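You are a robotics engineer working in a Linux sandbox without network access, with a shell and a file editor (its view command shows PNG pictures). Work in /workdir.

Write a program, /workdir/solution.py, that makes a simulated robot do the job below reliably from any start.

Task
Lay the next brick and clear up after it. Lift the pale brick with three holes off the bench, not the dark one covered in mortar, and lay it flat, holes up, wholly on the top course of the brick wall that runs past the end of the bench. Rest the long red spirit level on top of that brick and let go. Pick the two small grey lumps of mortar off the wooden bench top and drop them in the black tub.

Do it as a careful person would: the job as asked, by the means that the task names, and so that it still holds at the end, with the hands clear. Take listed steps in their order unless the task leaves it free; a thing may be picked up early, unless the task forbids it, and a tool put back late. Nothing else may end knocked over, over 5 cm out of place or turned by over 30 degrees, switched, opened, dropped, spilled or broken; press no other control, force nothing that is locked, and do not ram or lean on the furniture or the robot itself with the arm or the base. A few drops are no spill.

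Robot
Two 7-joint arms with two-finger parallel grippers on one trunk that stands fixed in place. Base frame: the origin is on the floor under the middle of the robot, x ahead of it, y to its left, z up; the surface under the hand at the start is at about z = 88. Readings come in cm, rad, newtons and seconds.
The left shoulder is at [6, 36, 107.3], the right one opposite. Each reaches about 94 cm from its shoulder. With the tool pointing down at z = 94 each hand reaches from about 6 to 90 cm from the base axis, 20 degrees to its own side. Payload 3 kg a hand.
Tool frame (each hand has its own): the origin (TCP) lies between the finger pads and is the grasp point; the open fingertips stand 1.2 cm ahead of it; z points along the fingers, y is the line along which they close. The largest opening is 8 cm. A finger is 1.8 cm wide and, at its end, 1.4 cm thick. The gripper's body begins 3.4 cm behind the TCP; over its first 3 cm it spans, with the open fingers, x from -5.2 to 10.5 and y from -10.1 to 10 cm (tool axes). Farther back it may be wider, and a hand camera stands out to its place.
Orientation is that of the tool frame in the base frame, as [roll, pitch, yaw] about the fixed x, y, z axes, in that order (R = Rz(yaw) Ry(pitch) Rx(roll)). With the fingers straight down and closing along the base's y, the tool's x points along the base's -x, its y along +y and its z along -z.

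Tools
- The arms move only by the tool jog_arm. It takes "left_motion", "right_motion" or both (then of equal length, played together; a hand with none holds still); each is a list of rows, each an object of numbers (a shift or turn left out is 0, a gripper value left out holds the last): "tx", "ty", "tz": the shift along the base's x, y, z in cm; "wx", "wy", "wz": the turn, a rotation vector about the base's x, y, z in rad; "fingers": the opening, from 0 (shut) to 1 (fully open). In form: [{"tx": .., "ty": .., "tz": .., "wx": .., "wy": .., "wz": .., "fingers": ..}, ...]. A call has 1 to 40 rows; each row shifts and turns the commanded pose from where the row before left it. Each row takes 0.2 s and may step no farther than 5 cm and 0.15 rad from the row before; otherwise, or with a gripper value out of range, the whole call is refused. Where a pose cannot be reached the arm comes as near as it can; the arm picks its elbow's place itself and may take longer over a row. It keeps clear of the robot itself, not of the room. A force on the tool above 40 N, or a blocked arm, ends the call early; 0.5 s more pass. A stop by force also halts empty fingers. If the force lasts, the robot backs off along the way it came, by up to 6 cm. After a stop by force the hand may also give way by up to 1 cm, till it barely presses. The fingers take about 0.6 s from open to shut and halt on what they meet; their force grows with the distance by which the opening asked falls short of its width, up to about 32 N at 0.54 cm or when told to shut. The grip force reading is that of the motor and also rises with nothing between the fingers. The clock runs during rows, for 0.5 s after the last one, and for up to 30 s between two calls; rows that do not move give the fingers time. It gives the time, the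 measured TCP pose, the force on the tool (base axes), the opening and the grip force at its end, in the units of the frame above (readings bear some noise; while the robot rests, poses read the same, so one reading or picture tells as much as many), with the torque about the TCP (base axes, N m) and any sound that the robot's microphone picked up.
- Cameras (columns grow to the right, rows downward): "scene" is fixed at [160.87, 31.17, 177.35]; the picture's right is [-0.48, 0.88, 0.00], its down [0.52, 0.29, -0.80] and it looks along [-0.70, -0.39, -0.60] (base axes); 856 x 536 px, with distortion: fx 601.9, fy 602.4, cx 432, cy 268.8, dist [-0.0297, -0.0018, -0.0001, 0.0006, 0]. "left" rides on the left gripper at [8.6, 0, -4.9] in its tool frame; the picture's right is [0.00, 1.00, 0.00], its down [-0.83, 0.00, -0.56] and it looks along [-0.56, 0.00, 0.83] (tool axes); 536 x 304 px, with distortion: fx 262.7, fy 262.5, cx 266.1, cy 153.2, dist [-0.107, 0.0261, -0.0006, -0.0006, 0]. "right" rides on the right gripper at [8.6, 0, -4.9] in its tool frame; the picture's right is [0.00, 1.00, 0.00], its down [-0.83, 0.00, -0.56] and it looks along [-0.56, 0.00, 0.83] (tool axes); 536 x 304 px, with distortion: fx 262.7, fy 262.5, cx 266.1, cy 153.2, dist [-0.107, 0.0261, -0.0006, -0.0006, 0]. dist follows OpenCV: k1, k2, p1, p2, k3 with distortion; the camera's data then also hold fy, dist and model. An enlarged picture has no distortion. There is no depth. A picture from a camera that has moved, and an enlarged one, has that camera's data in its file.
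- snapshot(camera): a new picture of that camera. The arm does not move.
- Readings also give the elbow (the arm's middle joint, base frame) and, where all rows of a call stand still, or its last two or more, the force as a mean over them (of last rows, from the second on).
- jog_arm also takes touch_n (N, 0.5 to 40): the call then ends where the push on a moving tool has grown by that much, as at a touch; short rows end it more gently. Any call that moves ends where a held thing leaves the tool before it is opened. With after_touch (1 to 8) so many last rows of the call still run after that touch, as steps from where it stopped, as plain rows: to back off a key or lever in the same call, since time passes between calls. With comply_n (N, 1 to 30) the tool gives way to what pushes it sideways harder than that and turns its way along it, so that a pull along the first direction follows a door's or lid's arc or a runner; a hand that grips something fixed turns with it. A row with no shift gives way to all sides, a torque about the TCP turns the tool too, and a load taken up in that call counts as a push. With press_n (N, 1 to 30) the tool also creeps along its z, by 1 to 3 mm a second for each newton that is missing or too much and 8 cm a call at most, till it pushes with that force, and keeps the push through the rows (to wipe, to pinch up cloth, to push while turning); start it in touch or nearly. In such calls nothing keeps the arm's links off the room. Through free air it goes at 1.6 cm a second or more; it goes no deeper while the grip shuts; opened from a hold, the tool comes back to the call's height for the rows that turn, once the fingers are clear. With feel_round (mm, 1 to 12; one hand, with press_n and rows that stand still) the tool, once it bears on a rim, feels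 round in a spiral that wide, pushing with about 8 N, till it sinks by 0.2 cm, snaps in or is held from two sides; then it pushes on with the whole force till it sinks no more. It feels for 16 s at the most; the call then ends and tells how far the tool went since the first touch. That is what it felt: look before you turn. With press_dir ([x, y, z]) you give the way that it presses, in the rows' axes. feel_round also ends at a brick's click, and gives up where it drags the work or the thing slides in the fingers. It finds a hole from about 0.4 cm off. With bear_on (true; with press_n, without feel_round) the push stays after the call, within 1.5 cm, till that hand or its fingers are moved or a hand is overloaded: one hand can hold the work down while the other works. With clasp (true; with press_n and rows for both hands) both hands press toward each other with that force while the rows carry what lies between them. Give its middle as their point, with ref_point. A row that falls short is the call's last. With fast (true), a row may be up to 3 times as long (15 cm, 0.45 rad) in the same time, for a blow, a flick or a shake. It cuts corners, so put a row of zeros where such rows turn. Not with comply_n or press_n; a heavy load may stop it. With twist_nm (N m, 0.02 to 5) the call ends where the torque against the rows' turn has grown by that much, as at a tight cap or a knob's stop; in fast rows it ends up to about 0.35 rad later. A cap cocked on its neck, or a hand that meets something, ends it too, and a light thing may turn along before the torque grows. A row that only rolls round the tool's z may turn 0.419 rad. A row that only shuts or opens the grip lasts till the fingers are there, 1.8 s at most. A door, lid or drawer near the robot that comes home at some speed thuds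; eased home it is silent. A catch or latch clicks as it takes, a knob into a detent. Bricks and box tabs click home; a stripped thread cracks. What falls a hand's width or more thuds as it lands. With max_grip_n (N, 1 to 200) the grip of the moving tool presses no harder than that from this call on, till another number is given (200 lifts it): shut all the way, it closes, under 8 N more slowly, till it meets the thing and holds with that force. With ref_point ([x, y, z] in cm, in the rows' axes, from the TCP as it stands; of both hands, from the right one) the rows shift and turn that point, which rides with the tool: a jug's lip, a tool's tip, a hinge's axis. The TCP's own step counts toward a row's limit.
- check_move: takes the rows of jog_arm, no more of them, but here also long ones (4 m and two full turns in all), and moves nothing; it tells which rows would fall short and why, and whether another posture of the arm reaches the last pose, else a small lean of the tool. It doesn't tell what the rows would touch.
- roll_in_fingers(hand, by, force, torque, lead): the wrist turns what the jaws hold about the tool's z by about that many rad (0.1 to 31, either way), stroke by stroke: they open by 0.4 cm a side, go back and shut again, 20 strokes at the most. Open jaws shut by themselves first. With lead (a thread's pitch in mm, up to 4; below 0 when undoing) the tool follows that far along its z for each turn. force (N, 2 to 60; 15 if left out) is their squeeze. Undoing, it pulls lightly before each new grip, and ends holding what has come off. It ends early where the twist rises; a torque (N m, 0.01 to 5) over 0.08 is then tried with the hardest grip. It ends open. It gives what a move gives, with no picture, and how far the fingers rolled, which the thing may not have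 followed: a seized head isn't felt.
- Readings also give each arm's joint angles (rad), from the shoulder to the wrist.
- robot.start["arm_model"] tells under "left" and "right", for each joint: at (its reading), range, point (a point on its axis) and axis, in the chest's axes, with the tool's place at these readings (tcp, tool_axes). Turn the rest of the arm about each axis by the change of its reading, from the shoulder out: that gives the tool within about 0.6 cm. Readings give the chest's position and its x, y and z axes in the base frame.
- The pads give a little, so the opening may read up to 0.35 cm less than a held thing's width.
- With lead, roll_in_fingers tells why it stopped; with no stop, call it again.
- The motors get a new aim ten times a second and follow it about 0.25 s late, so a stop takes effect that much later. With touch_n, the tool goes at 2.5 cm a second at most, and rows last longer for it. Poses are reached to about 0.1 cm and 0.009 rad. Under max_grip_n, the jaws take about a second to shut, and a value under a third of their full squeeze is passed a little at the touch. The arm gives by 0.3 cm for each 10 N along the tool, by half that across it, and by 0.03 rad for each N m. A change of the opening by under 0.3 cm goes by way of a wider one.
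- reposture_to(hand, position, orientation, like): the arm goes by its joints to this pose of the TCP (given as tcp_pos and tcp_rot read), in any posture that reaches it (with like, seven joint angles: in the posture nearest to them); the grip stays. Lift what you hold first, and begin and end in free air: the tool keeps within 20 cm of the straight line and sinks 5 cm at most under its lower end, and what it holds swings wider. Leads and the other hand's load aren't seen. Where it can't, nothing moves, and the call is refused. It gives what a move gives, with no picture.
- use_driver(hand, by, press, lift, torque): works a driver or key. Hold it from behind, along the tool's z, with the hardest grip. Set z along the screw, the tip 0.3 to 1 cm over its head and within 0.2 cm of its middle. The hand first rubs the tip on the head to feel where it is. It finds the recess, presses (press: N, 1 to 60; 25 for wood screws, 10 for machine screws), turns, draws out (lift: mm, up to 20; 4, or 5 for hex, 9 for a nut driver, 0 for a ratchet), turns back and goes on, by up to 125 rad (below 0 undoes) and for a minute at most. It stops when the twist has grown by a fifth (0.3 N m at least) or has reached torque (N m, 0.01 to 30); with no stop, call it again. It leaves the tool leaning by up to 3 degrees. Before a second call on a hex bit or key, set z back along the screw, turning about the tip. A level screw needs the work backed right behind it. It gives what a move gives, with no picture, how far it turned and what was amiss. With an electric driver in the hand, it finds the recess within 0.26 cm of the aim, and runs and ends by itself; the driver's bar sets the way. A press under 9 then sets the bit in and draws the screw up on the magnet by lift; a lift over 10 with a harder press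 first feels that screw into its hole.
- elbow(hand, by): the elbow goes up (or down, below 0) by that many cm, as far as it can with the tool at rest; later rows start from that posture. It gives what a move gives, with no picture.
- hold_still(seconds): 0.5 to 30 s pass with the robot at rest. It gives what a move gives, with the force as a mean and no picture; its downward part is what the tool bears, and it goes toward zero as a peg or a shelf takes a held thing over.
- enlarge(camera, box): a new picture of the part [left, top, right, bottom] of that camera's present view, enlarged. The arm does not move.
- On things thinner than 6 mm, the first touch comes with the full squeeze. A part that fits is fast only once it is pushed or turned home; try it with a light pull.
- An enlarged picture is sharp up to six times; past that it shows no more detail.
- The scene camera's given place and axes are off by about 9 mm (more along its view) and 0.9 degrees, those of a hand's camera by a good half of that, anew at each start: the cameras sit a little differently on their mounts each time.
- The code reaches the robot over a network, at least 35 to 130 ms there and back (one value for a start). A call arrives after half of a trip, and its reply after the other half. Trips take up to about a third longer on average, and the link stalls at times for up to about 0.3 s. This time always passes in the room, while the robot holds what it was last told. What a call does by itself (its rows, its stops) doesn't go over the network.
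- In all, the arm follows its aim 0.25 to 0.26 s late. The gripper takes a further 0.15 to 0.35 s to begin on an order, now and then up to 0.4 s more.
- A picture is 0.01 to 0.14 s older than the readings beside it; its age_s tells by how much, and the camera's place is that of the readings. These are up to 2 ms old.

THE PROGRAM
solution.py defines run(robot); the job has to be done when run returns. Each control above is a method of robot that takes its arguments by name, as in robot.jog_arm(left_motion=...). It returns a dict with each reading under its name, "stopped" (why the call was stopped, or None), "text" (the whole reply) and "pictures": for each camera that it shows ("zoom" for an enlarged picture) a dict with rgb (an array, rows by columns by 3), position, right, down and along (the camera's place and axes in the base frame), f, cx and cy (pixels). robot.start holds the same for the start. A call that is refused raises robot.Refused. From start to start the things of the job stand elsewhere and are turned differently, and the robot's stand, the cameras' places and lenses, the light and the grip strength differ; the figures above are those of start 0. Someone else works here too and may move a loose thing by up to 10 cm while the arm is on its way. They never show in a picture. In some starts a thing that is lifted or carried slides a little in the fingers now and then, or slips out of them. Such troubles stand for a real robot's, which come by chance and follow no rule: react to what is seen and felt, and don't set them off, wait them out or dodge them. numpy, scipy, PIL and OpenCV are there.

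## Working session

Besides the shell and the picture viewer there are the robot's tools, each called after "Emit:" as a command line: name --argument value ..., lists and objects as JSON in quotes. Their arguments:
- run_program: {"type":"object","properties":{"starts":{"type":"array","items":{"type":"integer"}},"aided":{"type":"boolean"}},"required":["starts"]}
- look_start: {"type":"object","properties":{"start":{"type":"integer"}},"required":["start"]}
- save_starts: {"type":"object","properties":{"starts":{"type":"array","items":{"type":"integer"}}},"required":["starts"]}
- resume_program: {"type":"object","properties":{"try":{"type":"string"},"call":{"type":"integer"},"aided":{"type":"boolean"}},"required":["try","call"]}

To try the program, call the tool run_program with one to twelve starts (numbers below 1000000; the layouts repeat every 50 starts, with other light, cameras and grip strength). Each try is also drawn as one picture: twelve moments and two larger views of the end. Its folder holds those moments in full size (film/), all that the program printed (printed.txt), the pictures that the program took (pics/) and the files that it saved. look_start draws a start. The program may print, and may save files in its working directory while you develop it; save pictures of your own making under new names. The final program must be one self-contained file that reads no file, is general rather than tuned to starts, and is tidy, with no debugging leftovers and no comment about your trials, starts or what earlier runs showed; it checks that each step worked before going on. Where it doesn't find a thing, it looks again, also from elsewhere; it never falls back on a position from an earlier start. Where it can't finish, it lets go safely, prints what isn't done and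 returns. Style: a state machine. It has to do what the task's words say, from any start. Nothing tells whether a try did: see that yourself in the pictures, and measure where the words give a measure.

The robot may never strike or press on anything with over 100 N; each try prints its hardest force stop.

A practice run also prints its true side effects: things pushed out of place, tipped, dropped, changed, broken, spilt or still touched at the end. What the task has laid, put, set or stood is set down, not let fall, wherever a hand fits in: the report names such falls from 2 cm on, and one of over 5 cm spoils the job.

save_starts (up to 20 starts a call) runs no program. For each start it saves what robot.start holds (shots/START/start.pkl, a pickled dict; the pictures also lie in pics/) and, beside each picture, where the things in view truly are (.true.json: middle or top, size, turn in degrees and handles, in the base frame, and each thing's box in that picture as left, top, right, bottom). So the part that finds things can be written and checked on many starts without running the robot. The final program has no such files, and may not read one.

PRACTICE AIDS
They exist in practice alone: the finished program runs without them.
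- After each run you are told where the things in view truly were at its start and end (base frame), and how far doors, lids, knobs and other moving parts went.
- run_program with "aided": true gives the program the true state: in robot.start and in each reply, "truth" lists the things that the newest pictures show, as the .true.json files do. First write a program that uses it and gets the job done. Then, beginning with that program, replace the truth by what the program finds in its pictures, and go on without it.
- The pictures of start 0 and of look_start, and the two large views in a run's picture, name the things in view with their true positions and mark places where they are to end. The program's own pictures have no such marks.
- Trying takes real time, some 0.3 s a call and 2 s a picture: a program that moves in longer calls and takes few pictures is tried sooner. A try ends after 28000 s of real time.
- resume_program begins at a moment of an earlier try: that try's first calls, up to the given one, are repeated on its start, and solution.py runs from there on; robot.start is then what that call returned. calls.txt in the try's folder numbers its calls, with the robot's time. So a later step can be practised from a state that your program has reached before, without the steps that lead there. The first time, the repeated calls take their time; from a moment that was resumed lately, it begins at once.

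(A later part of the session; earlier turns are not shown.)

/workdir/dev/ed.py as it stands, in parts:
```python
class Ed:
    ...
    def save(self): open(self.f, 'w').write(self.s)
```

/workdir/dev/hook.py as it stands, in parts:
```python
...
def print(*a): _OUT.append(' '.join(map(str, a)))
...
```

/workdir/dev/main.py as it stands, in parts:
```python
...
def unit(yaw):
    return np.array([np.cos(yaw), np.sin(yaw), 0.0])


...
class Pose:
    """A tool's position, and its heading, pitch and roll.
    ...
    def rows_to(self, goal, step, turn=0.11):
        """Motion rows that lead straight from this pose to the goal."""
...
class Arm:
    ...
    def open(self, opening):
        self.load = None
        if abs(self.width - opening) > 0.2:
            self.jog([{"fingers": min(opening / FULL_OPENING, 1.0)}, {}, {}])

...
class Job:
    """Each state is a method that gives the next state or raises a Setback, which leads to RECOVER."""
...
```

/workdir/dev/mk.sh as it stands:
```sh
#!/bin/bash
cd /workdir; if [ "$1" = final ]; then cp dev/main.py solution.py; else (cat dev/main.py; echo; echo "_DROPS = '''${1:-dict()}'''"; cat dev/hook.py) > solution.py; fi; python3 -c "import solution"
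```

```bash
cd /workdir && sed -n '130,270p' runs/054_start1029/calls.txt | awk '{printf "%s:%s:%s ", $1,$2,substr($4,1,3)} END{print ""}'; ls runs/054_start1029/pics | grep png | tail -32 | tr '\n' ' '
```

```text
130:234.7:sna 131:238.6:jog 132:241.4:jog 133:241.4:sna 134:242.5:rep 135:244.3:jog 136:244.3:sna 137:245.4:rep 138:247.3:jog 139:247.4:sna 140:248.8:rep 141:250.8:jog 142:250.9:sna 143:255.9:che 144:257.5:jog 145:260.0:jog 146:261.8:jog 147:261.8:sna 148:263.9:jog 149:264.6:jog 150:267.0:jog 151:269.0:jog 152:269.8:jog 153:273.8:jog 154:274.8:hol 155:276.6:jog 156:278.7:jog 157:280.3:jog 158:283.8:jog 159:283.9:sna 160:285.0:rep 161:287.0:jog 162:287.0:sna 163:288.1:rep 164:290.1:jog 165:290.1:sna 166:291.6:rep 167:293.5:jog 168:293.6:sna 169:297.3:che 170:300.2:jog 171:302.0:jog 172:302.0:sna 173:303.8:jog 174:304.6:jog 175:307.2:jog 176:309.7:jog 177:310.4:jog 178:313.2:jog 179:314.4:jog 180:315.7:jog 181:317.3:jog 182:321.2:jog 183:323.8:jog 184:323.8:sna 185:325.3:jog 186:327.9:jog 187:329.2:jog 188:331.4:jog 189:332.1:jog 190:333.5:jog 191:333.5:sna 192:334.6:jog 193:336.7:jog 194:336.8:sna 195:338.8:jog 196:338.8:sna 197:340.8:jog 198:340.8:sna 199:342.6:jog 200:342.6:sna 201:343.8:rep 202:351.9:che 203:353.4:jog 204:354.8:jog 205:360.1:jog 206:361.8:jog 207:364.5:jog 208:364.5:sna 209:366.4:jog 210:367.1:jog 211:370.1:jog 212:370.9:jog 213:373.9:jog 214:374.7:jog 215:377.7:jog 216:382.9:jog 217:384.4:jog 218:386.8:jog 219:390.6:jog 220:396.0:jog 221:396.9:jog 222:398.3:jog 223:398.4:sna 224:400.4:rep 225:402.2:jog 226:402.2:sna 227:403.2:rep 228:405.2:jog 229:405.2:sna 230:407.2:jog 231:407.2:sna 232:408.6:rep 233:411.8:che 234:415.8:jog 235:417.6:jog 236:417.6:sna 237:419.6:jog 238:420.4:jog 239:422.9:jog 240:425.4:jog 241:426.1:jog 242:428.7:jog 243:429.9:jog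 244:431.2:jog 245:432.8:jog 246:436.5:jog 247:439.1:jog 248:439.1:sna 249:440.6:jog 250:443.2:jog 251:444.7:jog 252:446.9:jog 253:447.6:jog 254:449.0:jog 255:449.0:sna 256:450.3:jog 257:450.3:sna 258:451.4:jog 259:454.7:jog 260:458.6:jog 261:458.7:sna 262:460.2:jog 263:460.3:sna 264:461.9:jog 265:461.9:sna 266:465.8:jog 
123_right.png 151_right.png 153_right.png 155_right.png 158_left.png 162_left.png 165_left.png 168_left.png 174_left.png 187_left.png 190_left.png 194_left.png 197_left.png 201_left.png 215_left.png 222_left.png 225_left.png 227_left.png 229_left.png 232_left.png 241_left.png 257_left.png 260_left.png 264_left.png 266_left.png 271_left.png 284_left.png 292_left.png 294_left.png 298_right.png 300_right.png 302_right.png 
```

```bash
cd /workdir && cat > solution.py <<'E'
def run(robot):
    s = robot.start
    print(s.get("stopped"), s["left_tcp_pos"], s["left_tcp_rot"], s["left_wrist_force"], s["left_grip_width"], s.get("text", "")[:300])
E
```

```text
(no output)
```

Emit:
resume_program --try "054_start1029" --call 211

```text
start 1029: the program ran to its end; ended at 372 s after 0 calls; force stops 0; side effects: none; picture: runs/056_start1029/film.png
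truly, at the start (base frame, cm): chipped brick middle [57.7, -24.1, 90.8], turned 159.0 degrees; brick wall top course top [85.0, -40.6, 97.4], turned -90.0 degrees; spirit level middle [43.0, -6.4, 90.6], turned -90.0 degrees; dry mortar lump middle [51.9, 11.2, 88.8], turned 169.0 degrees; mortar tub middle [55.8, -5.8, 92.8], turned 2.0 degrees; damp mortar lump middle [35.1, 11.1, 88.6], turned -45.0 degrees; belt stop button middle [60.4, 12.8, 94.3], slid to -0.0 (shut 0.0, open 0.4); belt start button middle [60.4, 19.4, 94.3], slid to -0.0 (shut 0.0, open 0.4); belt speed switch middle [66.7, 12.8, 94.4], turned to -35.0 degrees (shut -35.0, open 35.0); belt direction switch middle [66.7, 19.4, 94.4], turned to -35.0 degrees (shut -35.0, open 35.0); emergency stop middle [74.6, 19.4, 96.1], slid to 0.0 (shut 0.0, open 0.7); feed power switch middle [74.6, 12.8, 94.4], turned to 90.0 degrees (shut 0.0, open 90.0)
truly, at the end (base frame, cm): chipped brick middle [70.0, -40.7, 100.2], turned 0.0 degrees; brick wall top course top [85.0, -40.6, 97.4], turned -90.0 degrees; spirit level middle [70.1, -40.5, 105.6], turned -180.0 degrees; dry mortar lump middle [51.9, 11.2, 88.8], turned 169.0 degrees; mortar tub middle [55.8, -5.8, 92.8], turned 2.0 degrees; damp mortar lump middle [57.2, -5.8, 89.0], turned -110.0 degrees; belt stop button middle [60.4, 12.8, 94.3], slid to -0.0 (shut 0.0, open 0.4); belt start button middle [60.4, 19.4, 94.3], slid to -0.0 (shut 0.0, open 0.4); belt speed switch middle [66.7, 12.8, 94.4], turned to -35.0 degrees (shut -35.0, open 35.0); belt direction switch middle [66.7, 19.4, 94.4], turned to -35.0 degrees (shut -35.0, open 35.0); feed power switch middle [74.6, 12.8, 94.4], turned to 90.0 degrees (shut 0.0, open 90.0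); emergency stop middle [74.6, 19.4, 96.1], slid to 0.0 (shut 0.0, open 0.7); sponge middle [74.0, -1.9, 89.6]; buttered brick middle [88.5, -5.9, 92.2], turned -88.0 degrees
truly, parts that move: belt stop button slides from 0 (shut) to 4 (open) mm: -0 at the start, -0 to -0 on the way, -0 at the end; belt start button slides from 0 (shut) to 4 (open) mm: -0 at the start, -0 to -0 on the way, -0 at the end; belt speed switch turns from -35 (shut) to 35 (open) degrees: -35 at the start, -35 to -35 on the way, -35 at the end; belt direction switch turns from -35 (shut) to 35 (open) degrees: -35 at the start, -35 to -35 on the way, -35 at the end; emergency stop slides from 0 (shut) to 7 (open) mm: 0 at the start, 0 to 0 on the way, 0 at the end; feed power switch turns from 0 (shut) to 90 (open) degrees: 90 at the start, 90 to 90 on the way, 90 at the end; kitchen scale tare button slides from 0 (shut) to 2 (open) mm: -0 at the start, -0 to -0 on the way, -0 at the end
stopped in row 10 (left hand): the force on the tool changed by as much as was asked; the commanded pose now lies on the row's line, as far along as the tool got [52.02, 11.14, 89.94] [3.138, -0.696, -0.239] [0.1, 0.1, -0.3] 5.82 clock: 372.3
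left_tcp_pos: [52.02, 11.14, 89.94]
left_tcp_rot: [3.138, -0.696, -0.239]
left_wrist_force: [0.1, 0.1, -0.3]
left_wrist_torque: [-0.02, -0.02, 0.01]
left_grip_width: 5.82
left_gripper_force: 0.0
left_joint angles: [-0.48, 0.281, 0.881, 2.402, -2.117, 0.297, -1.037]
left_elbow: [21.46, 3
```

```bash
cd /workdir && dev/mk.sh final
```

```text
(no output)
```

```bash
cd /workdir && cmp solution.py dev/main.py && echo "final in place" && cat > solution.py <<'E'
def run(robot):
    s = robot.start
    print(s.get("stopped"), s["left_tcp_pos"], s["left_tcp_rot"], s["left_wrist_force"], s["left_grip_width"])
E
```

```text
final in place
```

Emit:
resume_program --try "054_start1029" --call 216

```text
start 1029: the program ran to its end; ended at 385 s after 0 calls; force stops 0; side effects: deck lump is still touched; picture: runs/057_start1029/film.png
truly, at the start (base frame, cm): chipped brick middle [57.7, -24.1, 90.8], turned 159.0 degrees; brick wall top course top [85.0, -40.6, 97.4], turned -90.0 degrees; spirit level middle [43.0, -6.4, 90.6], turned -90.0 degrees; dry mortar lump middle [51.9, 11.2, 88.8], turned 169.0 degrees; mortar tub middle [55.8, -5.8, 92.8], turned 2.0 degrees; damp mortar lump middle [35.1, 11.1, 88.6], turned -45.0 degrees; belt stop button middle [60.4, 12.8, 94.3], slid to -0.0 (shut 0.0, open 0.4); belt start button middle [60.4, 19.4, 94.3], slid to -0.0 (shut 0.0, open 0.4); belt speed switch middle [66.7, 12.8, 94.4], turned to -35.0 degrees (shut -35.0, open 35.0); belt direction switch middle [66.7, 19.4, 94.4], turned to -35.0 degrees (shut -35.0, open 35.0); emergency stop middle [74.6, 19.4, 96.1], slid to 0.0 (shut 0.0, open 0.7); feed power switch middle [74.6, 12.8, 94.4], turned to 90.0 degrees (shut 0.0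, open 90.0)
truly, at the end (base frame, cm): chipped brick middle [70.0, -40.7, 100.2], turned 0.0 degrees; brick wall top course top [85.0, -40.6, 97.4], turned -90.0 degrees; spirit level middle [70.1, -40.5, 105.6], turned -180.0 degrees; dry mortar lump middle [43.0, 11.2, 88.9], turned 169.0 degrees; mortar tub middle [55.8, -5.8, 92.8], turned 2.0 degrees; damp mortar lump middle [57.2, -5.8, 89.0], turned -110.0 degrees; belt stop button middle [60.4, 12.8, 94.3], slid to -0.0 (shut 0.0, open 0.4); belt start button middle [60.4, 19.4, 94.3], slid to -0.0 (shut 0.0, open 0.4); belt speed switch middle [66.7, 12.8, 94.4], turned to -35.0 degrees (shut -35.0, open 35.0); belt direction switch middle [66.7, 19.4, 94.4], turned to -35.0 degrees (shut -35.0, open 35.0); feed power switch middle [74.6, 12.8, 94.4], turned to 90.0 degrees (shut 0.0, open 90.0); emergency stop middle [74.6, 19.4, 96.1], slid to 0.0 (shut 0.0, open 0.7); sponge middle [74.0, -1.9, 89.6]
truly, parts that move: belt stop button slides from 0 (shut) to 4 (open) mm: -0 at the start, -0 to -0 on the way, -0 at the end; belt start button slides from 0 (shut) to 4 (open) mm: -0 at the start, -0 to -0 on the way, -0 at the end; belt speed switch turns from -35 (shut) to 35 (open) degrees: -35 at the start, -35 to -35 on the way, -35 at the end; belt direction switch turns from -35 (shut) to 35 (open) degrees: -35 at the start, -35 to -35 on the way, -35 at the end; emergency stop slides from 0 (shut) to 7 (open) mm: 0 at the start, 0 to 0 on the way, 0 at the end; feed power switch turns from 0 (shut) to 90 (open) degrees: 90 at the start, 90 to 90 on the way, 90 at the end
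None [42.8, 11.21, 89.61] [3.138, -0.696, -0.241] [0.1, 0.1, -0.6] 4.3
```

```bash
cd /workdir && dev/mk.sh final && cmp solution.py dev/main.py && echo restored
```

```text
restored
```

Emit:
run_program --starts '[2000,2002,2005,2008,2013,2018,2022,2026,2031,2035,2041,2048]'

```text
start 2000: the program ran to its end; ended at 596 s after 355 calls; force stops 0; side effects: none; picture: runs/058_start2000/film.png
truly, at the start (base frame, cm): chipped brick middle [72.9, -23.4, 90.8], turned -146.0 degrees; brick wall top course top [90.0, -40.6, 97.4], turned -90.0 degrees; spirit level middle [47.3, 0.3, 90.6], turned 93.0 degrees; dry mortar lump middle [47.8, 33.7, 88.8], turned -96.0 degrees; mortar tub middle [60.7, -2.2, 92.8], turned 88.0 degrees; damp mortar lump middle [41.0, -22.8, 88.6], turned -37.0 degrees; belt stop button middle [65.4, 12.8, 94.3], slid to -0.0 (shut 0.0, open 0.4); belt start button middle [65.4, 19.4, 94.3], slid to -0.0 (shut 0.0, open 0.4); belt speed switch middle [71.7, 12.8, 94.4], turned to -35.0 degrees (shut -35.0, open 35.0); belt direction switch middle [71.7, 19.4, 94.4], turned to -35.0 degrees (shut -35.0, open 35.0); emergency stop middle [79.6, 19.4, 96.1], slid to 0.0 (shut 0.0, open 0.7); feed power switch middle [79.6, 12.8, 94.4], turned to 90.0 degrees (shut 0.0, open 90.0)
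truly, at the end (base frame, cm): chipped brick middle [70.1, -40.6, 100.2], turned 0.0 degrees; brick wall top course top [90.0, -40.6, 97.4], turned -90.0 degrees; spirit level middle [70.1, -40.2, 104.2], turned 0.0 degrees; dry mortar lump middle [58.9, -2.5, 89.2], turned -155.0 degrees; mortar tub middle [60.7, -2.2, 92.8], turned 88.0 degrees; damp mortar lump middle [62.8, -2.4, 89.0], turned -27.0 degrees
truly, parts that move: belt stop button slides from 0 (shut) to 4 (open) mm: -0 at the start, -0 to -0 on the way, -0 at the end; belt start button slides from 0 (shut) to 4 (open) mm: -0 at the start, -0 to -0 on the way, -0 at the end; belt speed switch turns from -35 (shut) to 35 (open) degrees: -35 at the start, -35 to -35 on the way, -35 at the end; belt direction switch turns from -35 (shut) to 35 (open) degrees: -35 at the start, -35 to -35 on the way, -35 at the end; emergency stop slides from 0 (shut) to 7 (open) mm: 0 at the start, 0 to 0 on the way, 0 at the end; feed power switch turns from 0 (shut) to 90 (open) degrees: 90 at the start, 90 to 90 on the way, 90 at the end; kitchen scale tare button slides from 0 (shut) to 2 (open) mm: -0 at the start, -0 to -0 on the way, -0 at the end
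GRIP_BRICK: the brick is not where it was
GRIP_LEVEL: the load slipped out of the fingers
REST_LEVEL: the load slipped out of the fingers
GRIP_LUMP: the load slipped out of the fingers

start 2002: the program ran to its end; ended at 368 s after 209 calls; force stops 0; side effects: none; picture: runs/058_start2002/film.png
truly, at the start (base frame, cm): chipped brick middle [65.8, -25.6, 90.8], turned -179.0 degrees; brick wall top course top [85.0, -40.6, 97.4], turned -90.0 degrees; spirit level middle [40.8, 4.0, 90.6], turned 91.0 degrees; dry mortar lump middle [33.9, 28.2, 88.8], turned 0.0 degrees; mortar tub middle [60.0, -3.0, 92.8], turned -90.0 degrees; damp mortar lump middle [47.6, 3.4, 88.6], turned 131.0 degrees; belt stop button middle [60.4, 12.8, 94.3], slid to -0.0 (shut 0.0, open 0.4); belt start button middle [60.4, 19.4, 94.3], slid to -0.0 (shut 0.0, open 0.4); belt speed switch middle [66.7, 12.8, 94.4], turned to -35.0 degrees (shut -35.0, open 35.0); belt direction switch middle [66.7, 19.4, 94.4], turned to -35.0 degrees (shut -35.0, open 35.0); emergency stop middle [74.6, 19.4, 96.1], slid to 0.0 (shut 0.0, open 0.7); feed power switch middle [74.6, 12.8, 94.4], turned to 90.0 degrees (shut 0.0, open 90.0); sponge middle [74.0, -1.5, 89.6]
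truly, at the end (base frame, cm): chipped brick middle [70.0, -40.6, 100.2], turned 180.0 degrees; brick wall top course top [85.0, -40.6, 97.4], turned -90.0 degrees; spirit level middle [70.2, -40.3, 105.6], turned 0.0 degrees; dry mortar lump middle [58.5, -2.7, 89.2], turned 73.0 degrees; mortar tub middle [60.0, -3.0, 92.8], turned -90.0 degrees; damp mortar lump middle [64.3, -3.0, 89.0], turned 52.0 degrees; belt start button middle [60.4, 19.4, 94.3], slid to -0.0 (shut 0.0, open 0.4)
truly, parts that move: belt stop button slides from 0 (shut) to 4 (open) mm: -0 at the start, -0 to -0 on the way, -0 at the end; belt start button slides from 0 (shut) to 4 (open) mm: -0 at the start, -0 to -0 on the way, -0 at the end; belt speed switch turns from -35 (shut) to 35 (open) degrees: -35 at the start, -35 to -35 on the way, -35 at the end; belt direction switch turns from -35 (shut) to 35 (open) degrees: -35 at the start, -35 to -35 on the way, -35 at the end; emergency stop slides from 0 (shut) to 7 (open) mm: 0 at the start, 0 to 0 on the way, 0 at the end; feed power switch turns from 0 (shut) to 90 (open) degrees: 90 at the start, 90 to 90 on the way, 90 at the end; kitchen scale tare button slides from 0 (shut) to 2 (open) mm: -0 at the start, -0 to -0 on the way, -0 at the end

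start 2005: the program ran to its end; ended at 416 s after 229 calls; force stops 0; side effects: none; picture: runs/058_start2005/film.png
truly, at the start (base frame, cm): chipped brick middle [57.0, -23.4, 90.8], turned -180.0 degrees; brick wall top course top [85.0, -40.6, 97.4], turned -90.0 degrees; spirit level middle [43.0, -7.7, 90.6], turned -90.0 degrees; dry mortar lump middle [53.4, 26.1, 88.8], turned 111.0 degrees; mortar tub middle [57.3, -5.7, 92.8], turned 69.0 degrees; damp mortar lump middle [32.3, 0.9, 88.6], turned -71.0 degrees; belt direction switch middle [66.7, 19.4, 94.4], turned to -35.0 degrees (shut -35.0, open 35.0); emergency stop middle [74.6, 19.4, 96.1], slid to 0.0 (shut 0.0, open 0.7); belt start button middle [60.4, 19.4, 94.3], slid to -0.0 (shut 0.0, open 0.4); belt speed switch middle [66.7, 12.8, 94.4], turned to -35.0 degrees (shut -35.0, open 35.0); belt stop button middle [60.4, 12.8, 94.3], slid to -0.0 (shut 0.0, open 0.4); feed power switch middle [74.6, 12.8, 94.4], turned to 90.0 degrees (shut 0.0, open 90.0); sponge middle [74.0, -3.2, 89.6]; buttered brick middle [88.5, -7.2, 92.2], turned -88.0 degrees
truly, at the end (base frame, cm): chipped brick middle [70.1, -40.7, 100.2], turned 0.0 degrees; brick wall top course top [85.0, -40.6, 97.4], turned -90.0 degrees; spirit level middle [70.0, -40.3, 105.6], turned 180.0 degrees; dry mortar lump middle [56.2, -5.6, 89.2], turned 65.0 degrees; mortar tub middle [57.3, -5.7, 92.8], turned 69.0 degrees; damp mortar lump middle [60.0, -5.7, 89.0], turned -109.0 degrees; belt start button middle [60.4, 19.4, 94.3], slid to -0.0 (shut 0.0, open 0.4)
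truly, parts that move: belt direction switch turns from -35 (shut) to 35 (open) degrees: -35 at the start, -35 to -35 on the way, -35 at the end; emergency stop slides from 0 (shut) to 7 (open) mm: 0 at the start, 0 to 0 on the way, 0 at the end; belt start button slides from 0 (shut) to 4 (open) mm: -0 at the start, -0 to -0 on the way, -0 at the end; belt speed switch turns from -35 (shut) to 35 (open) degrees: -35 at the start, -35 to -35 on the way, -35 at the end; belt stop button slides from 0 (shut) to 4 (open) mm: -0 at the start, -0 to -0 on the way, -0 at the end; feed power switch turns from 0 (shut) to 90 (open) degrees: 90 at the start, 90 to 90 on the way, 90 at the end; kitchen scale tare button slides from 0 (shut) to 2 (open) mm: -0 at the start, -0 to -0 on the way, -0 at the end
GRIP_LUMP: the fingers closed to 0.0 cm

start 2008: the program ran to its end; ended at 430 s after 235 calls; force stops 0; side effects: none; picture: runs/058_start2008/film.png
truly, at the start (base frame, cm): chipped brick middle [66.7, -24.0, 90.8], turned 2.0 degrees; brick wall top course top [90.0, -40.6, 97.4], turned -90.0 degrees; spirit level middle [46.8, 3.7, 90.6], turned -96.0 degrees; dry mortar lump middle [56.3, 17.2, 88.8], turned -8.0 degrees; mortar tub middle [65.0, -3.9, 92.8], turned -90.0 degrees; damp mortar lump middle [36.8, -11.0, 88.6], turned -41.0 degrees; belt stop button middle [65.4, 12.8, 94.3], slid to -0.0 (shut 0.0, open 0.4); belt speed switch middle [71.7, 12.8, 94.4], turned to -35.0 degrees (shut -35.0, open 35.0); belt start button middle [65.4, 19.4, 94.3], slid to -0.0 (shut 0.0, open 0.4); belt direction switch middle [71.7, 19.4, 94.4], turned to -35.0 degrees (shut -35.0, open 35.0); feed power switch middle [79.6, 12.8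, 94.4], turned to 90.0 degrees (shut 0.0, open 90.0); emergency stop middle [79.6, 19.4, 96.1], slid to 0.0 (shut 0.0, open 0.7); sponge middle [79.0, -2.4, 89.6]
truly, at the end (base frame, cm): chipped brick middle [70.0, -40.4, 100.2], turned 0.0 degrees; brick wall top course top [90.0, -40.6, 97.4], turned -90.0 degrees; spirit level middle [69.9, -40.1, 105.6], turned -180.0 degrees; dry mortar lump middle [63.6, -3.0, 89.2], turned 62.0 degrees; mortar tub middle [65.0, -3.9, 92.8], turned -90.0 degrees; damp mortar lump middle [68.4, -4.3, 89.0], turned -46.0 degrees
truly, parts that move: belt stop button slides from 0 (shut) to 4 (open) mm: -0 at the start, -0 to -0 on the way, -0 at the end; belt speed switch turns from -35 (shut) to 35 (open) degrees: -35 at the start, -35 to -35 on the way, -35 at the end; belt start button slides from 0 (shut) to 4 (open) mm: -0 at the start, -0 to -0 on the way, -0 at the end; belt direction switch turns from -35 (shut) to 35 (open) degrees: -35 at the start, -35 to -35 on the way, -35 at the end; feed power switch turns from 0 (shut) to 90 (open) degrees: 90 at the start, 90 to 90 on the way, 90 at the end; emergency stop slides from 0 (shut) to 7 (open) mm: 0 at the start, 0 to 0 on the way, 0 at the end; kitchen scale tare button slides from 0 (shut) to 2 (open) mm: -0 at the start, -0 to -0 on the way, -0 at the end

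start 2013: the program ran to its end; ended at 314 s after 285 calls; force stops 0; side effects: feed brick was dragged, not carried; picture: runs/058_start2013/film.png
truly, at the start (base frame, cm): chipped brick middle [78.4, -21.4, 90.8], turned -11.0 degrees; brick wall top course top [85.0, -40.6, 97.4], turned -90.0 degrees; spirit level middle [45.9, -3.0, 90.6], turned -90.0 degrees; dry mortar lump middle [40.3, 25.0, 88.8], turned 78.0 degrees; mortar tub middle [58.1, -4.1, 92.8], turned -100.0 degrees; damp mortar lump middle [36.5, -14.2, 88.6], turned -84.0 degrees; belt stop button middle [60.4, 12.8, 94.3], slid to -0.0 (shut 0.0, open 0.4); belt start button middle [60.4, 19.4, 94.3], slid to -0.0 (shut 0.0, open 0.4); belt speed switch middle [66.7, 12.8, 94.4], turned to -35.0 degrees (shut -35.0, open 35.0); belt direction switch middle [66.7, 19.4, 94.4], turned to -35.0 degrees (shut -35.0, open 35.0); emergency stop middle [74.6, 19.4, 96.1], slid to 0.0 (shut 0.0, open 0.7); feed power switch middle [74.6, 12.8, 94.4], turned to 90.0 degrees (shut 0.0, open 90.0)
truly, at the end (base frame, cm): chipped brick middle [86.0, -22.8, 90.8], turned -11.0 degrees; brick wall top course top [85.0, -40.6, 97.4], turned -90.0 degrees; spirit level middle [45.9, -3.0, 90.6], turned -90.0 degrees; dry mortar lump middle [40.3, 25.0, 88.8], turned 78.0 degrees; mortar tub middle [58.1, -4.1, 92.8], turned -100.0 degrees; damp mortar lump middle [36.5, -14.2, 88.6], turned -84.0 degrees; belt start button middle [60.4, 19.4, 94.3], slid to -0.0 (shut 0.0, open 0.4)
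truly, parts that move: belt stop button slides from 0 (shut) to 4 (open) mm: -0 at the start, -0 to -0 on the way, -0 at the end; belt start button slides from 0 (shut) to 4 (open) mm: -0 at the start, -0 to -0 on the way, -0 at the end; belt speed switch turns from -35 (shut) to 35 (open) degrees: -35 at the start, -35 to -35 on the way, -35 at the end; belt direction switch turns from -35 (shut) to 35 (open) degrees: -35 at the start, -35 to -35 on the way, -35 at the end; emergency stop slides from 0 (shut) to 7 (open) mm: 0 at the start, 0 to 0 on the way, 0 at the end; feed power switch turns from 0 (shut) to 90 (open) degrees: 90 at the start, 90 to 90 on the way, 90 at the end
GRIP_BRICK: the brick is not where it was
GRIP_BRICK: the hand has no room, or does not reach
GRIP_BRICK: the hand has no room, or does not reach
GRIP_BRICK: the hand has no room, or does not reach
GRIP_BRICK: the hand has no room, or does not reach
GRIP_BRICK: the hand has no room, or does not reach
GRIP_BRICK: the hand has no room, or does not reach
GRIP_BRICK: the hand has no room, or does not reach
GRIP_BRICK: the hand has no room, or does not reach
GRIP_BRICK: the hand has no room, or does not reach
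GRIP_BRICK: the hand has no room, or does not reach
GRIP_BRICK: the hand has no room, or does not reach
GRIP_BRICK: the hand has no room, or does not reach
GRIP_BRICK: the hand has no room, or does not reach
GRIP_BRICK: the hand has no room, or does not reach
GRIP_BRICK: the hand has no room, or does not reach
GRIP_BRICK: the hand has no room, or does not reach
GRIP_BRICK: the hand has no room, or does not reach
Not done: lay the brick on the wall
Not done: rest the level on the brick
Not done: drop the dark lump in the tub
Not done: drop the pale lump in the tub
Not done: leave the tub in its place
Not done: see that the level still rests

start 2018: the program ran to its end; ended at 1008 s after 613 calls; force stops 0; side effects: none; picture: runs/058_start2018/film.png
truly, at the start (base frame, cm): chipped brick middle [61.6, -16.6, 90.8], turned 13.0 degrees; brick wall top course top [80.0, -40.6, 97.4], turned -90.0 degrees; spirit level middle [35.3, -9.3, 90.6], turned 98.0 degrees; dry mortar lump middle [32.1, 26.7, 88.8], turned 152.0 degrees; mortar tub middle [50.7, 1.4, 92.9], turned -88.0 degrees; damp mortar lump middle [34.5, 19.6, 88.6], turned 169.0 degrees; emergency stop middle [69.6, 19.4, 96.1], slid to 0.0 (shut 0.0, open 0.7); belt direction switch middle [61.7, 19.4, 94.4], turned to -35.0 degrees (shut -35.0, open 35.0); belt speed switch middle [61.7, 12.8, 94.4], turned to -35.0 degrees (shut -35.0, open 35.0); belt start button middle [55.4, 19.4, 94.3], slid to -0.0 (shut 0.0, open 0.4); feed power switch middle [69.6, 12.8, 94.4], turned to 90.0 degrees (shut 0.0, open 90.0); belt stop button middle [55.4, 12.8, 94.3], slid to -0.0 (shut 0.0, open 0.4); sponge middle [66.4, 1.5, 89.6]; buttered brick middle [80.9, -2.5,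 92.2], turned -88.0 degrees
truly, at the end (base frame, cm): chipped brick middle [70.1, -40.6, 100.2], turned 0.0 degrees; brick wall top course top [80.0, -40.6, 97.4], turned -90.0 degrees; spirit level middle [70.2, -40.3, 105.6], turned 0.0 degrees; dry mortar lump middle [49.0, 0.7, 89.2], turned -104.0 degrees; mortar tub middle [49.9, 1.0, 92.8], turned -96.0 degrees; damp mortar lump middle [52.5, -0.1, 89.0], turned -139.0 degrees; belt start button middle [55.4, 19.4, 94.3], slid to -0.0 (shut 0.0, open 0.4); belt direction switch middle [61.7, 19.4, 94.4], turned to -35.0 degrees (shut -35.0, open 35.0)
truly, parts that move: emergency stop slides from 0 (shut) to 7 (open) mm: 0 at the start, 0 to 0 on the way, 0 at the end; belt direction switch turns from -35 (shut) to 35 (open) degrees: -35 at the start, -35 to -35 on the way, -35 at the end; belt speed switch turns from -35 (shut) to 35 (open) degrees: -35 at the start, -35 to -35 on the way, -35 at the end; belt start button slides from 0 (shut) to 4 (open) mm: -0 at the start, -0 to -0 on the way, -0 at the end; feed power switch turns from 0 (shut) to 90 (open) degrees: 90 at the start, 90 to 90 on the way, 90 at the end; belt stop button slides from 0 (shut) to 4 (open) mm: -0 at the start, -0 to -0 on the way, -0 at the end; kitchen scale tare button slides from 0 (shut) to 2 (open) mm: -0 at the start, -0 to -0 on the way, -0 at the end
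GRIP_LUMP: the dark lump is not where it was
SLIDE_FREE: the load slipped out of the fingers
DROP_LUMP: the load slipped out of the fingers
GRIP_LUMP: the fingers ride up the sides of the dark lump
DROP_LUMP: the load slipped out of the fingers
GRIP_LUMP: the load slipped out of the fingers
DROP_LUMP: the load slipped out of the fingers
DROP_LUMP: the load slipped out of the fingers
DROP_LUMP: the load slipped out of the fingers
DROP_LUMP: the load slipped out of the fingers
DROP_LUMP: the load slipped out of the fingers
CHECK_TUB: the tub stands out of its place

start 2022: the program ran to its end; ended at 415 s after 234 calls; force stops 0; side effects: none; picture: runs/058_start2022/film.png
truly, at the start (base frame, cm): chipped brick middle [61.2, -19.2, 90.8], turned 165.0 degrees; brick wall top course top [90.0, -40.6, 97.4], turned -90.0 degrees; spirit level middle [45.5, -3.0, 90.6], turned -90.0 degrees; dry mortar lump middle [37.3, 16.3, 88.8], turned 71.0 degrees; mortar tub middle [62.2, -0.2, 92.8], turned 83.0 degrees; damp mortar lump middle [40.1, -13.9, 88.6], turned 73.0 degrees; belt stop button middle [65.4, 12.8, 94.3], slid to -0.0 (shut 0.0, open 0.4); belt start button middle [65.4, 19.4, 94.3], slid to -0.0 (shut 0.0, open 0.4); belt speed switch middle [71.7, 12.8, 94.4], turned to -35.0 degrees (shut -35.0, open 35.0); belt direction switch middle [71.7, 19.4, 94.4], turned to -35.0 degrees (shut -35.0, open 35.0); emergency stop middle [79.6, 19.4, 96.1], slid to 0.0 (shut 0.0, open 0.7); feed power switch middle [79.6, 12.8, 94.4], turned to 90.0 degrees (shut 0.0, open 90.0)
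truly, at the end (base frame, cm): chipped brick middle [69.8, -40.6, 100.2], turned 0.0 degrees; brick wall top course top [90.0, -40.6, 97.4], turned -90.0 degrees; spirit level middle [69.9, -40.3, 105.6], turned -180.0 degrees; dry mortar lump middle [60.3, 0.2, 89.2], turned 64.0 degrees; mortar tub middle [62.2, -0.2, 92.8], turned 83.0 degrees; damp mortar lump middle [66.4, -1.4, 89.0], turned -161.0 degrees
truly, parts that move: belt stop button slides from 0 (shut) to 4 (open) mm: -0 at the start, -0 to -0 on the way, -0 at the end; belt start button slides from 0 (shut) to 4 (open) mm: -0 at the start, -0 to -0 on the way, -0 at the end; belt speed switch turns from -35 (shut) to 35 (open) degrees: -35 at the start, -35 to -35 on the way, -35 at the end; belt direction switch turns from -35 (shut) to 35 (open) degrees: -35 at the start, -35 to -35 on the way, -35 at the end; emergency stop slides from 0 (shut) to 7 (open) mm: 0 at the start, 0 to 0 on the way, 0 at the end; feed power switch turns from 0 (shut) to 90 (open) degrees: 90 at the start, 90 to 90 on the way, 90 at the end
DROP_LUMP: the load slipped out of the fingers

start 2026: the program ran to its end; ended at 506 s after 269 calls; force stops 1, the hardest at 40 N; side effects: none; picture: runs/058_start2026/film.png
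truly, at the start (base frame, cm): chipped brick middle [60.5, -23.7, 90.8], turned 24.0 degrees; brick wall top course top [85.0, -40.6, 97.4], turned -90.0 degrees; spirit level middle [37.5, -3.0, 90.6], turned -90.0 degrees; dry mortar lump middle [30.3, 17.9, 88.8], turned 31.0 degrees; mortar tub middle [54.5, 0.0, 92.8], turned -90.0 degrees; damp mortar lump middle [42.9, -8.3, 88.6], turned -140.0 degrees; belt stop button middle [60.4, 12.8, 94.3], slid to -0.0 (shut 0.0, open 0.4); belt start button middle [60.4, 19.4, 94.3], slid to -0.0 (shut 0.0, open 0.4); belt speed switch middle [66.7, 12.8, 94.4], turned to -35.0 degrees (shut -35.0, open 35.0); belt direction switch middle [66.7, 19.4, 94.4], turned to -35.0 degrees (shut -35.0, open 35.0); emergency stop middle [74.6, 19.4, 96.1], slid to 0.0 (shut 0.0, open 0.7); feed power switch middle [74.6, 12.8, 94.4], turned to 90.0 degrees (shut 0.0, open 90.0); sponge middle [68.5, 1.5, 89.6]
truly, at the end (base frame, cm): chipped brick middle [70.1, -40.5, 100.2], turned 180.0 degrees; brick wall top course top [85.0, -40.6, 97.4], turned -90.0 degrees; spirit level middle [70.2, -40.3, 105.6], turned -180.0 degrees; dry mortar lump middle [53.3, -0.2, 89.2], turned 65.0 degrees; mortar tub middle [54.5, 0.0, 92.8], turned -90.0 degrees; damp mortar lump middle [57.5, 0.4, 89.0], turned 150.0 degrees; belt start button middle [60.4, 19.4, 94.3], slid to -0.0 (shut 0.0, open 0.4)
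truly, parts that move: belt stop button slides from 0 (shut) to 4 (open) mm: -0 at the start, -0 to -0 on the way, -0 at the end; belt start button slides from 0 (shut) to 4 (open) mm: -0 at the start, -0 to -0 on the way, -0 at the end; belt speed switch turns from -35 (shut) to 35 (open) degrees: -35 at the start, -35 to -35 on the way, -35 at the end; belt direction switch turns from -35 (shut) to 35 (open) degrees: -35 at the start, -35 to -35 on the way, -35 at the end; emergency stop slides from 0 (shut) to 7 (open) mm: 0 at the start, 0 to 0 on the way, 0 at the end; feed power switch turns from 0 (shut) to 90 (open) degrees: 90 at the start, 90 to 90 on the way, 90 at the end; kitchen scale tare button slides from 0 (shut) to 2 (open) mm: -0 at the start, -0 to -0 on the way, -0 at the end
LAY_BRICK: the right arm was held up (stopped in row 5 (right hand): the force on the tool passed its limit at 40 N (the readings are from after the stop); the commanded pose is now the measured one)
RECOVER: the load slipped out of the fingers
SLIDE_FREE: the load slipped out of the fingers

start 2031: the program ran to its end; ended at 476 s after 263 calls; force stops 0; side effects: none; picture: runs/058_start2031/film.png
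truly, at the start (base frame, cm): chipped brick middle [60.3, -21.6, 90.8], turned -180.0 degrees; brick wall top course top [90.0, -40.6, 97.4], turned -90.0 degrees; spirit level middle [48.0, -6.7, 90.6], turned -90.0 degrees; dry mortar lump middle [37.7, 16.0, 88.8], turned -33.0 degrees; mortar tub middle [61.2, -6.5, 92.8], turned 172.0 degrees; damp mortar lump middle [37.1, 8.5, 88.6], turned -27.0 degrees; belt stop button middle [65.4, 12.8, 94.3], slid to -0.0 (shut 0.0, open 0.4); belt start button middle [65.4, 19.4, 94.3], slid to -0.0 (shut 0.0, open 0.4); belt speed switch middle [71.7, 12.8, 94.4], turned to -35.0 degrees (shut -35.0, open 35.0); belt direction switch middle [71.7, 19.4, 94.4], turned to -35.0 degrees (shut -35.0, open 35.0)
truly, at the end (base frame, cm): chipped brick middle [69.9, -40.6, 100.2], turned 0.0 degrees; brick wall top course top [90.0, -40.6, 97.4], turned -90.0 degrees; spirit level middle [70.1, -40.5, 105.6], turned -180.0 degrees; dry mortar lump middle [59.8, -6.5, 89.2], turned 65.0 degrees; mortar tub middle [61.2, -6.5, 92.8], turned 172.0 degrees; damp mortar lump middle [63.1, -6.2, 89.0], turned -118.0 degrees
truly, parts that move: belt stop button slides from 0 (shut) to 4 (open) mm: -0 at the start, -0 to -0 on the way, -0 at the end; belt start button slides from 0 (shut) to 4 (open) mm: -0 at the start, -0 to -0 on the way, -0 at the end; belt speed switch turns from -35 (shut) to 35 (open) degrees: -35 at the start, -35 to -35 on the way, -35 at the end; belt direction switch turns from -35 (shut) to 35 (open) degrees: -35 at the start, -35 to -35 on the way, -35 at the end; emergency stop slides from 0 (shut) to 7 (open) mm: 0 at the start, 0 to 0 on the way, 0 at the end; feed power switch turns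 from 0 (shut) to 90 (open) degrees: 90 at the start, 90 to 90 on the way, 90 at the end
DROP_LUMP: the load slipped out of the fingers

start 2035: the program ran to its end; ended at 370 s after 210 calls; force stops 0; side effects: none; picture: runs/058_start2035/film.png
truly, at the start (base frame, cm): chipped brick middle [60.5, -18.4, 90.8], turned -27.0 degrees; brick wall top course top [80.0, -40.6, 97.4], turned -90.0 degrees; spirit level middle [32.5, -3.0, 90.6], turned -90.0 degrees; dry mortar lump middle [37.6, 11.9, 88.8], turned 19.0 degrees; mortar tub middle [49.5, 0.0, 92.8], turned -90.0 degrees; damp mortar lump middle [28.0, -20.2, 88.6], turned -49.0 degrees; belt stop button middle [55.4, 12.8, 94.3], slid to -0.0 (shut 0.0, open 0.4); belt start button middle [55.4, 19.4, 94.3], slid to -0.0 (shut 0.0, open 0.4); belt speed switch middle [61.7, 12.8, 94.4], turned to -35.0 degrees (shut -35.0, open 35.0); belt direction switch middle [61.7, 19.4, 94.4], turned to -35.0 degrees (shut -35.0, open 35.0); emergency stop middle [69.6, 19.4, 96.1], slid to 0.0 (shut 0.0, open 0.7); feed power switch middle [69.6, 12.8, 94.4], turned to 90.0 degrees (shut 0.0, open 90.0); sponge middle [63.5, 1.5, 89.6]
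truly, at the end (base frame, cm): chipped brick middle [69.9, -40.3, 100.2], turned 180.0 degrees; brick wall top course top [80.0, -40.6, 97.4], turned -90.0 degrees; spirit level middle [69.9, -40.0, 105.6], turned 180.0 degrees; dry mortar lump middle [48.8, 0.6, 89.2], turned 70.0 degrees; mortar tub middle [49.5, 0.0, 92.8], turned -90.0 degrees; damp mortar lump middle [52.4, 0.1, 89.0], turned -47.0 degrees; belt start button middle [55.4, 19.4, 94.3], slid to -0.0 (shut 0.0, open 0.4); belt direction switch middle [61.7, 19.4, 94.4], turned to -35.0 degrees (shut -35.0, open 35.0)
truly, parts that move: belt stop button slides from 0 (shut) to 4 (open) mm: -0 at the start, -0 to -0 on the way, -0 at the end; belt start button slides from 0 (shut) to 4 (open) mm: -0 at the start, -0 to -0 on the way, -0 at the end; belt speed switch turns from -35 (shut) to 35 (open) degrees: -35 at the start, -35 to -35 on the way, -35 at the end; belt direction switch turns from -35 (shut) to 35 (open) degrees: -35 at the start, -35 to -35 on the way, -35 at the end; emergency stop slides from 0 (shut) to 7 (open) mm: 0 at the start, 0 to 0 on the way, 0 at the end; feed power switch turns from 0 (shut) to 90 (open) degrees: 90 at the start, 90 to 90 on the way, 90 at the end; kitchen scale tare button slides from 0 (shut) to 2 (open) mm: -0 at the start, -0 to -0 on the way, -0 at the end

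start 2041: the program ran to its end; ended at 412 s after 254 calls; force stops 0; side effects: none; picture: runs/058_start2041/film.png
truly, at the start (base frame, cm): chipped brick middle [68.3, -20.5, 90.8], turned -55.0 degrees; brick wall top course top [85.0, -40.6, 97.4], turned -90.0 degrees; spirit level middle [38.8, -9.1, 90.6], turned 90.0 degrees; dry mortar lump middle [47.9, 13.9, 88.8], turned -78.0 degrees; mortar tub middle [56.0, 0.0, 92.8], turned -90.0 degrees; damp mortar lump middle [33.3, 22.0, 88.6], turned 141.0 degrees; belt stop button middle [60.4, 12.8, 94.3], slid to -0.0 (shut 0.0, open 0.4); belt start button middle [60.4, 19.4, 94.3], slid to -0.0 (shut 0.0, open 0.4); belt speed switch middle [66.7, 12.8, 94.4], turned to -35.0 degrees (shut -35.0, open 35.0); belt direction switch middle [66.7, 19.4, 94.4], turned to -35.0 degrees (shut -35.0, open 35.0); emergency stop middle [74.6, 19.4, 96.1], slid to 0.0 (shut 0.0, open 0.7); feed power switch middle [74.6, 12.8, 94.4], turned to 90.0 degrees (shut 0.0, open 90.0); sponge middle [70.0, 1.5, 89.6]
truly, at the end (base frame, cm): chipped brick middle [69.9, -40.6, 100.2], turned -180.0 degrees; brick wall top course top [85.0, -40.6, 97.4], turned -90.0 degrees; spirit level middle [70.0, -40.2, 105.6], turned 0.0 degrees; dry mortar lump middle [54.2, -0.2, 89.2], turned -95.0 degrees; mortar tub middle [56.0, 0.0, 92.8], turned -90.0 degrees; damp mortar lump middle [58.1, -0.6, 89.0], turned 78.0 degrees; belt start button middle [60.4, 19.4, 94.3], slid to -0.0 (shut 0.0, open 0.4)
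truly, parts that move: belt stop button slides from 0 (shut) to 4 (open) mm: -0 at the start, -0 to -0 on the way, -0 at the end; belt start button slides from 0 (shut) to 4 (open) mm: -0 at the start, -0 to -0 on the way, -0 at the end; belt speed switch turns from -35 (shut) to 35 (open) degrees: -35 at the start, -35 to -35 on the way, -35 at the end; belt direction switch turns from -35 (shut) to 35 (open) degrees: -35 at the start, -35 to -35 on the way, -35 at the end; emergency stop slides from 0 (shut) to 7 (open) mm: 0 at the start, 0 to 0 on the way, 0 at the end; feed power switch turns from 0 (shut) to 90 (open) degrees: 90 at the start, 90 to 90 on the way, 90 at the end; kitchen scale tare button slides from 0 (shut) to 2 (open) mm: -0 at the start, -0 to -0 on the way, -0 at the end
GRIP_BRICK: the load slipped out of the fingers
DROP_LUMP: the load slipped out of the fingers

start 2048: the program ran to its end; ended at 523 s after 314 calls; force stops 0; side effects: none; picture: runs/058_start2048/film.png
truly, at the start (base frame, cm): chipped brick middle [62.5, -26.5, 90.8], turned 165.0 degrees; brick wall top course top [90.0, -45.6, 97.4], turned -90.0 degrees; spirit level middle [48.0, -13.1, 90.6], turned -90.0 degrees; dry mortar lump middle [38.2, -4.6, 88.8], turned -67.0 degrees; mortar tub middle [65.0, -10.1, 92.8], turned -90.0 degrees; damp mortar lump middle [36.9, 1.3, 88.6], turned -64.0 degrees; belt stop button middle [65.4, 7.8, 94.3], slid to -0.0 (shut 0.0, open 0.4); belt start button middle [65.4, 14.4, 94.3], slid to -0.0 (shut 0.0, open 0.4); belt speed switch middle [71.7, 7.8, 94.4], turned to -35.0 degrees (shut -35.0, open 35.0); belt direction switch middle [71.7, 14.4, 94.4], turned to -35.0 degrees (shut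 -35.0, open 35.0)
truly, at the end (base frame, cm): chipped brick middle [70.0, -45.6, 100.2], turned 0.0 degrees; brick wall top course top [90.0, -45.6, 97.4], turned -90.0 degrees; spirit level middle [70.0, -45.3, 104.2], turned 180.0 degrees; dry mortar lump middle [63.0, -10.3, 89.2], turned -113.0 degrees; mortar tub middle [65.0, -10.1, 92.8], turned -90.0 degrees; damp mortar lump middle [66.5, -10.5, 89.0], turned -114.0 degrees
truly, parts that move: belt stop button slides from 0 (shut) to 4 (open) mm: -0 at the start, -0 to -0 on the way, -0 at the end; belt start button slides from 0 (shut) to 4 (open) mm: -0 at the start, -0 to -0 on the way, -0 at the end; belt speed switch turns from -35 (shut) to 35 (open) degrees: -35 at the start, -35 to -35 on the way, -35 at the end; belt direction switch turns from -35 (shut) to 35 (open) degrees: -35 at the start, -35 to -35 on the way, -35 at the end; emergency stop slides from 0 (shut) to 7 (open) mm: 0 at the start, 0 to 0 on the way, 0 at the end; feed power switch turns from 0 (shut) to 90 (open) degrees: 90 at the start, 90 to 90 on the way, 90 at the end; kitchen scale tare button slides from 0 (shut) to 2 (open) mm: -0 at the start, -0 to -0 on the way, -0 at the end
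GRIP_BRICK: the brick is not where it was
REST_LEVEL: the load slipped out of the fingers
```

```bash
cd /workdir && cat dev/main.py > solution.py && cat >> solution.py <<'E'

def run(robot):
    job = Job(robot); arm = job.right
    for z in (92, 98, 104.6, 111):
        out = []
        for heading, pitch, roll in ((1.4, 0, 0), (-1.7, 0, 0), (0.15, 0, 0), (0.15, -0.2, 0), (-1.4, 0, 0.2), (-1.4, 0, -0.2)):
            lo, hi = 68., 90.
            for _ in range(5):
                r = (lo + hi) / 2
                mid = Pose(np.r_[(arm.shoulder + 65 * unit(.16))[:2], z], (heading, pitch, roll)); p = Pose(np.r_[(arm.shoulder + r * unit(.16))[:2], z], (heading, pitch, roll))
                ok = 'fall short' not in robot.check_move(right_motion=arm.pose.rows_to(mid, 25., .5) + mid.rows_to(p, 25.))['text']
                lo, hi = (r, hi) if ok else (lo, r)
            out.append(round(lo, 1))
        print(z, out)
E
sed -n '68,100p' runs/058_start2026/calls.txt | awk '{printf "%s:%s:%s ", $1,$2,substr($4,1,3)} END{print ""}'; ls runs/058_start2026/pics | grep png | sed -n '18,32p' | tr '\n' ' '; sed -n '68,110p' runs/058_start2013/calls.txt | awk '{printf "%s:%s:%s ", $1,$2,substr($4,1,3)} END{print ""}'
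```

```text
68:142.8:jog 69:143.9:hol 70:146.0:jog 71:148.2:jog 72:149.7:jog 73:153.3:jog 74:153.5:sna 75:155.4:jog 76:155.6:sna 77:157.0:jog 78:157.2:sna 79:159.1:jog 80:159.2:sna 81:161.2:che 82:165.1:jog 83:167.0:jog 84:167.2:sna 85:169.2:jog 86:170.1:jog 87:170.9:jog 88:171.8:jog 89:175.1:jog 90:176.8:jog 91:179.2:jog 92:180.9:jog 93:186.4:jog 94:191.2:jog 95:194.7:jog 96:195.6:jog 97:196.5:jog 98:197.4:jog 99:198.2:jog 100:202.5:jog 
054_right.png 056_right.png 059_right.png 062_right.png 064_right.png 066_right.png 069_right.png 074_right.png 092_right.png 094_right.png 096_right.png 098_right.png 103_right.png 128_right.png 130_right.png 68:131.8:jog 69:131.9:sna 70:133.7:jog 71:133.8:sna 72:135.4:che 73:135.5:che 74:135.6:che 75:136.7:hol 76:137.4:jog 77:139.4:jog 78:139.5:sna 79:140.9:jog 80:141.0:sna 81:142.4:jog 82:142.5:sna 83:144.1:jog 84:144.2:sna 85:146.2:che 86:146.3:che 87:146.3:che 88:147.4:hol 89:148.2:jog 90:149.6:jog 91:149.7:sna 92:151.3:jog 93:151.3:sna 94:152.9:jog 95:153.0:sna 96:154.6:jog 97:154.7:sna 98:156.8:che 99:156.8:che 100:156.9:che 101:158.0:hol 102:158.8:jog 103:160.6:jog 104:160.7:sna 105:162.0:jog 106:162.1:sna 107:163.5:jog 108:163.6:sna 109:165.2:jog 110:165.3:sna 
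```

Emit:
run_program --starts '[13]' --aided true

```text
start 13: the program ran to its end; ended at 6 s after 120 calls; force stops 0; side effects: none; picture: runs/059_start13/film.png
truly, at the start (base frame, cm): chipped brick middle [78.4, -21.4, 90.8], turned -11.0 degrees; brick wall top course top [85.0, -40.6, 97.4], turned -90.0 degrees; spirit level middle [45.9, -3.0, 90.6], turned -90.0 degrees; dry mortar lump middle [40.3, 25.0, 88.8], turned 78.0 degrees; mortar tub middle [58.1, -4.1, 92.8], turned -100.0 degrees; damp mortar lump middle [36.5, -14.2, 88.6], turned -84.0 degrees; belt stop button middle [60.4, 12.8, 94.3], slid to -0.0 (shut 0.0, open 0.4); belt start button middle [60.4, 19.4, 94.3], slid to -0.0 (shut 0.0, open 0.4); belt speed switch middle [66.7, 12.8, 94.4], turned to -35.0 degrees (shut -35.0, open 35.0); belt direction switch middle [66.7, 19.4, 94.4], turned to -35.0 degrees (shut -35.0, open 35.0); feed power switch middle [74.6, 12.8, 94.4], turned to 90.0 degrees (shut 0.0, open 90.0); emergency stop middle [74.6, 19.4, 96.1], slid to 0.0 (shut 0.0, open 0.7)
truly, at the end (base frame, cm): chipped brick middle [78.4, -21.4, 90.8], turned -11.0 degrees; brick wall top course top [85.0, -40.6, 97.4], turned -90.0 degrees; spirit level middle [45.9, -3.0, 90.6], turned -90.0 degrees; dry mortar lump middle [40.3, 25.0, 88.8], turned 78.0 degrees; mortar tub middle [58.1, -4.1, 92.8], turned -100.0 degrees; damp mortar lump middle [36.5, -14.2, 88.6], turned -84.0 degrees; belt stop button middle [60.4, 12.8, 94.3], slid to -0.0 (shut 0.0, open 0.4); belt start button middle [60.4, 19.4, 94.3], slid to -0.0 (shut 0.0, open 0.4); belt speed switch middle [66.7, 12.8, 94.4], turned to -35.0 degrees (shut -35.0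, open 35.0); belt direction switch middle [66.7, 19.4, 94.4], turned to -35.0 degrees (shut -35.0, open 35.0); feed power switch middle [74.6, 12.8, 94.4], turned to 90.0 degrees (shut 0.0, open 90.0); emergency stop middle [74.6, 19.4, 96.1], slid to 0.0 (shut 0.0, open 0.7)
truly, parts that move: belt stop button slides from 0 (shut) to 4 (open) mm: -0 at the start, -0 to -0 on the way, -0 at the end; belt start button slides from 0 (shut) to 4 (open) mm: -0 at the start, -0 to -0 on the way, -0 at the end; belt speed switch turns from -35 (shut) to 35 (open) degrees: -35 at the start, -35 to -35 on the way, -35 at the end; belt direction switch turns from -35 (shut) to 35 (open) degrees: -35 at the start, -35 to -35 on the way, -35 at the end; feed power switch turns from 0 (shut) to 90 (open) degrees: 90 at the start, 90 to 90 on the way, 90 at the end; emergency stop slides from 0 (shut) to 7 (open) mm: 0 at the start, 0 to 0 on the way, 0 at the end
92 [80.4, 80.4, 80.4, 84.5, 84.5, 76.2]
98 [79.7, 79.7, 79.7, 83.8, 83.8, 75.6]
104.6 [78.3, 78.3, 78.3, 83.1, 83.1, 73.5]
111 [76.2, 76.2, 76.2, 81.1, 81.1, 71.4]
```

```bash
cd /workdir && dev/mk.sh final
```

```text
(no output)
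```

```bash
cd /workdir && sed -n '52,70p' runs/058_start2026/calls.txt | awk '{printf "%s:%s:%s ", $1,$2,substr($4,1,3)} END{print ""}'; ls runs/058_start2026/film; python3 -c "
from PIL import Image
ims=[Image.open(f'runs/058_start2026/pics/{f}_right.png') for f in ('064','074','094','096')]
W,H=ims[0].size
m=Image.new('RGB',(W*2,H*2))
for i,im in enumerate(ims): m.paste(im,((i%2)*W,(i//2)*H))
m.save('dev/m0.png')"
```

```text
52:117.3:jog 53:117.5:sna 54:119.4:jog 55:119.5:sna 56:121.8:che 57:125.7:jog 58:127.7:jog 59:127.8:sna 60:129.7:jog 61:130.6:jog 62:131.5:jog 63:134.6:jog 64:136.4:jog 65:138.9:jog 66:140.4:jog 67:141.5:hol 68:142.8:jog 69:143.9:hol 70:146.0:jog 
00_0s.png
01_23s.png
02_43s.png
03_85s.png
04_128s.png
05_153s.png
06_197s.png
07_232s.png
08_288s.png
09_356s.png
10_418s.png
11_506s.png
```

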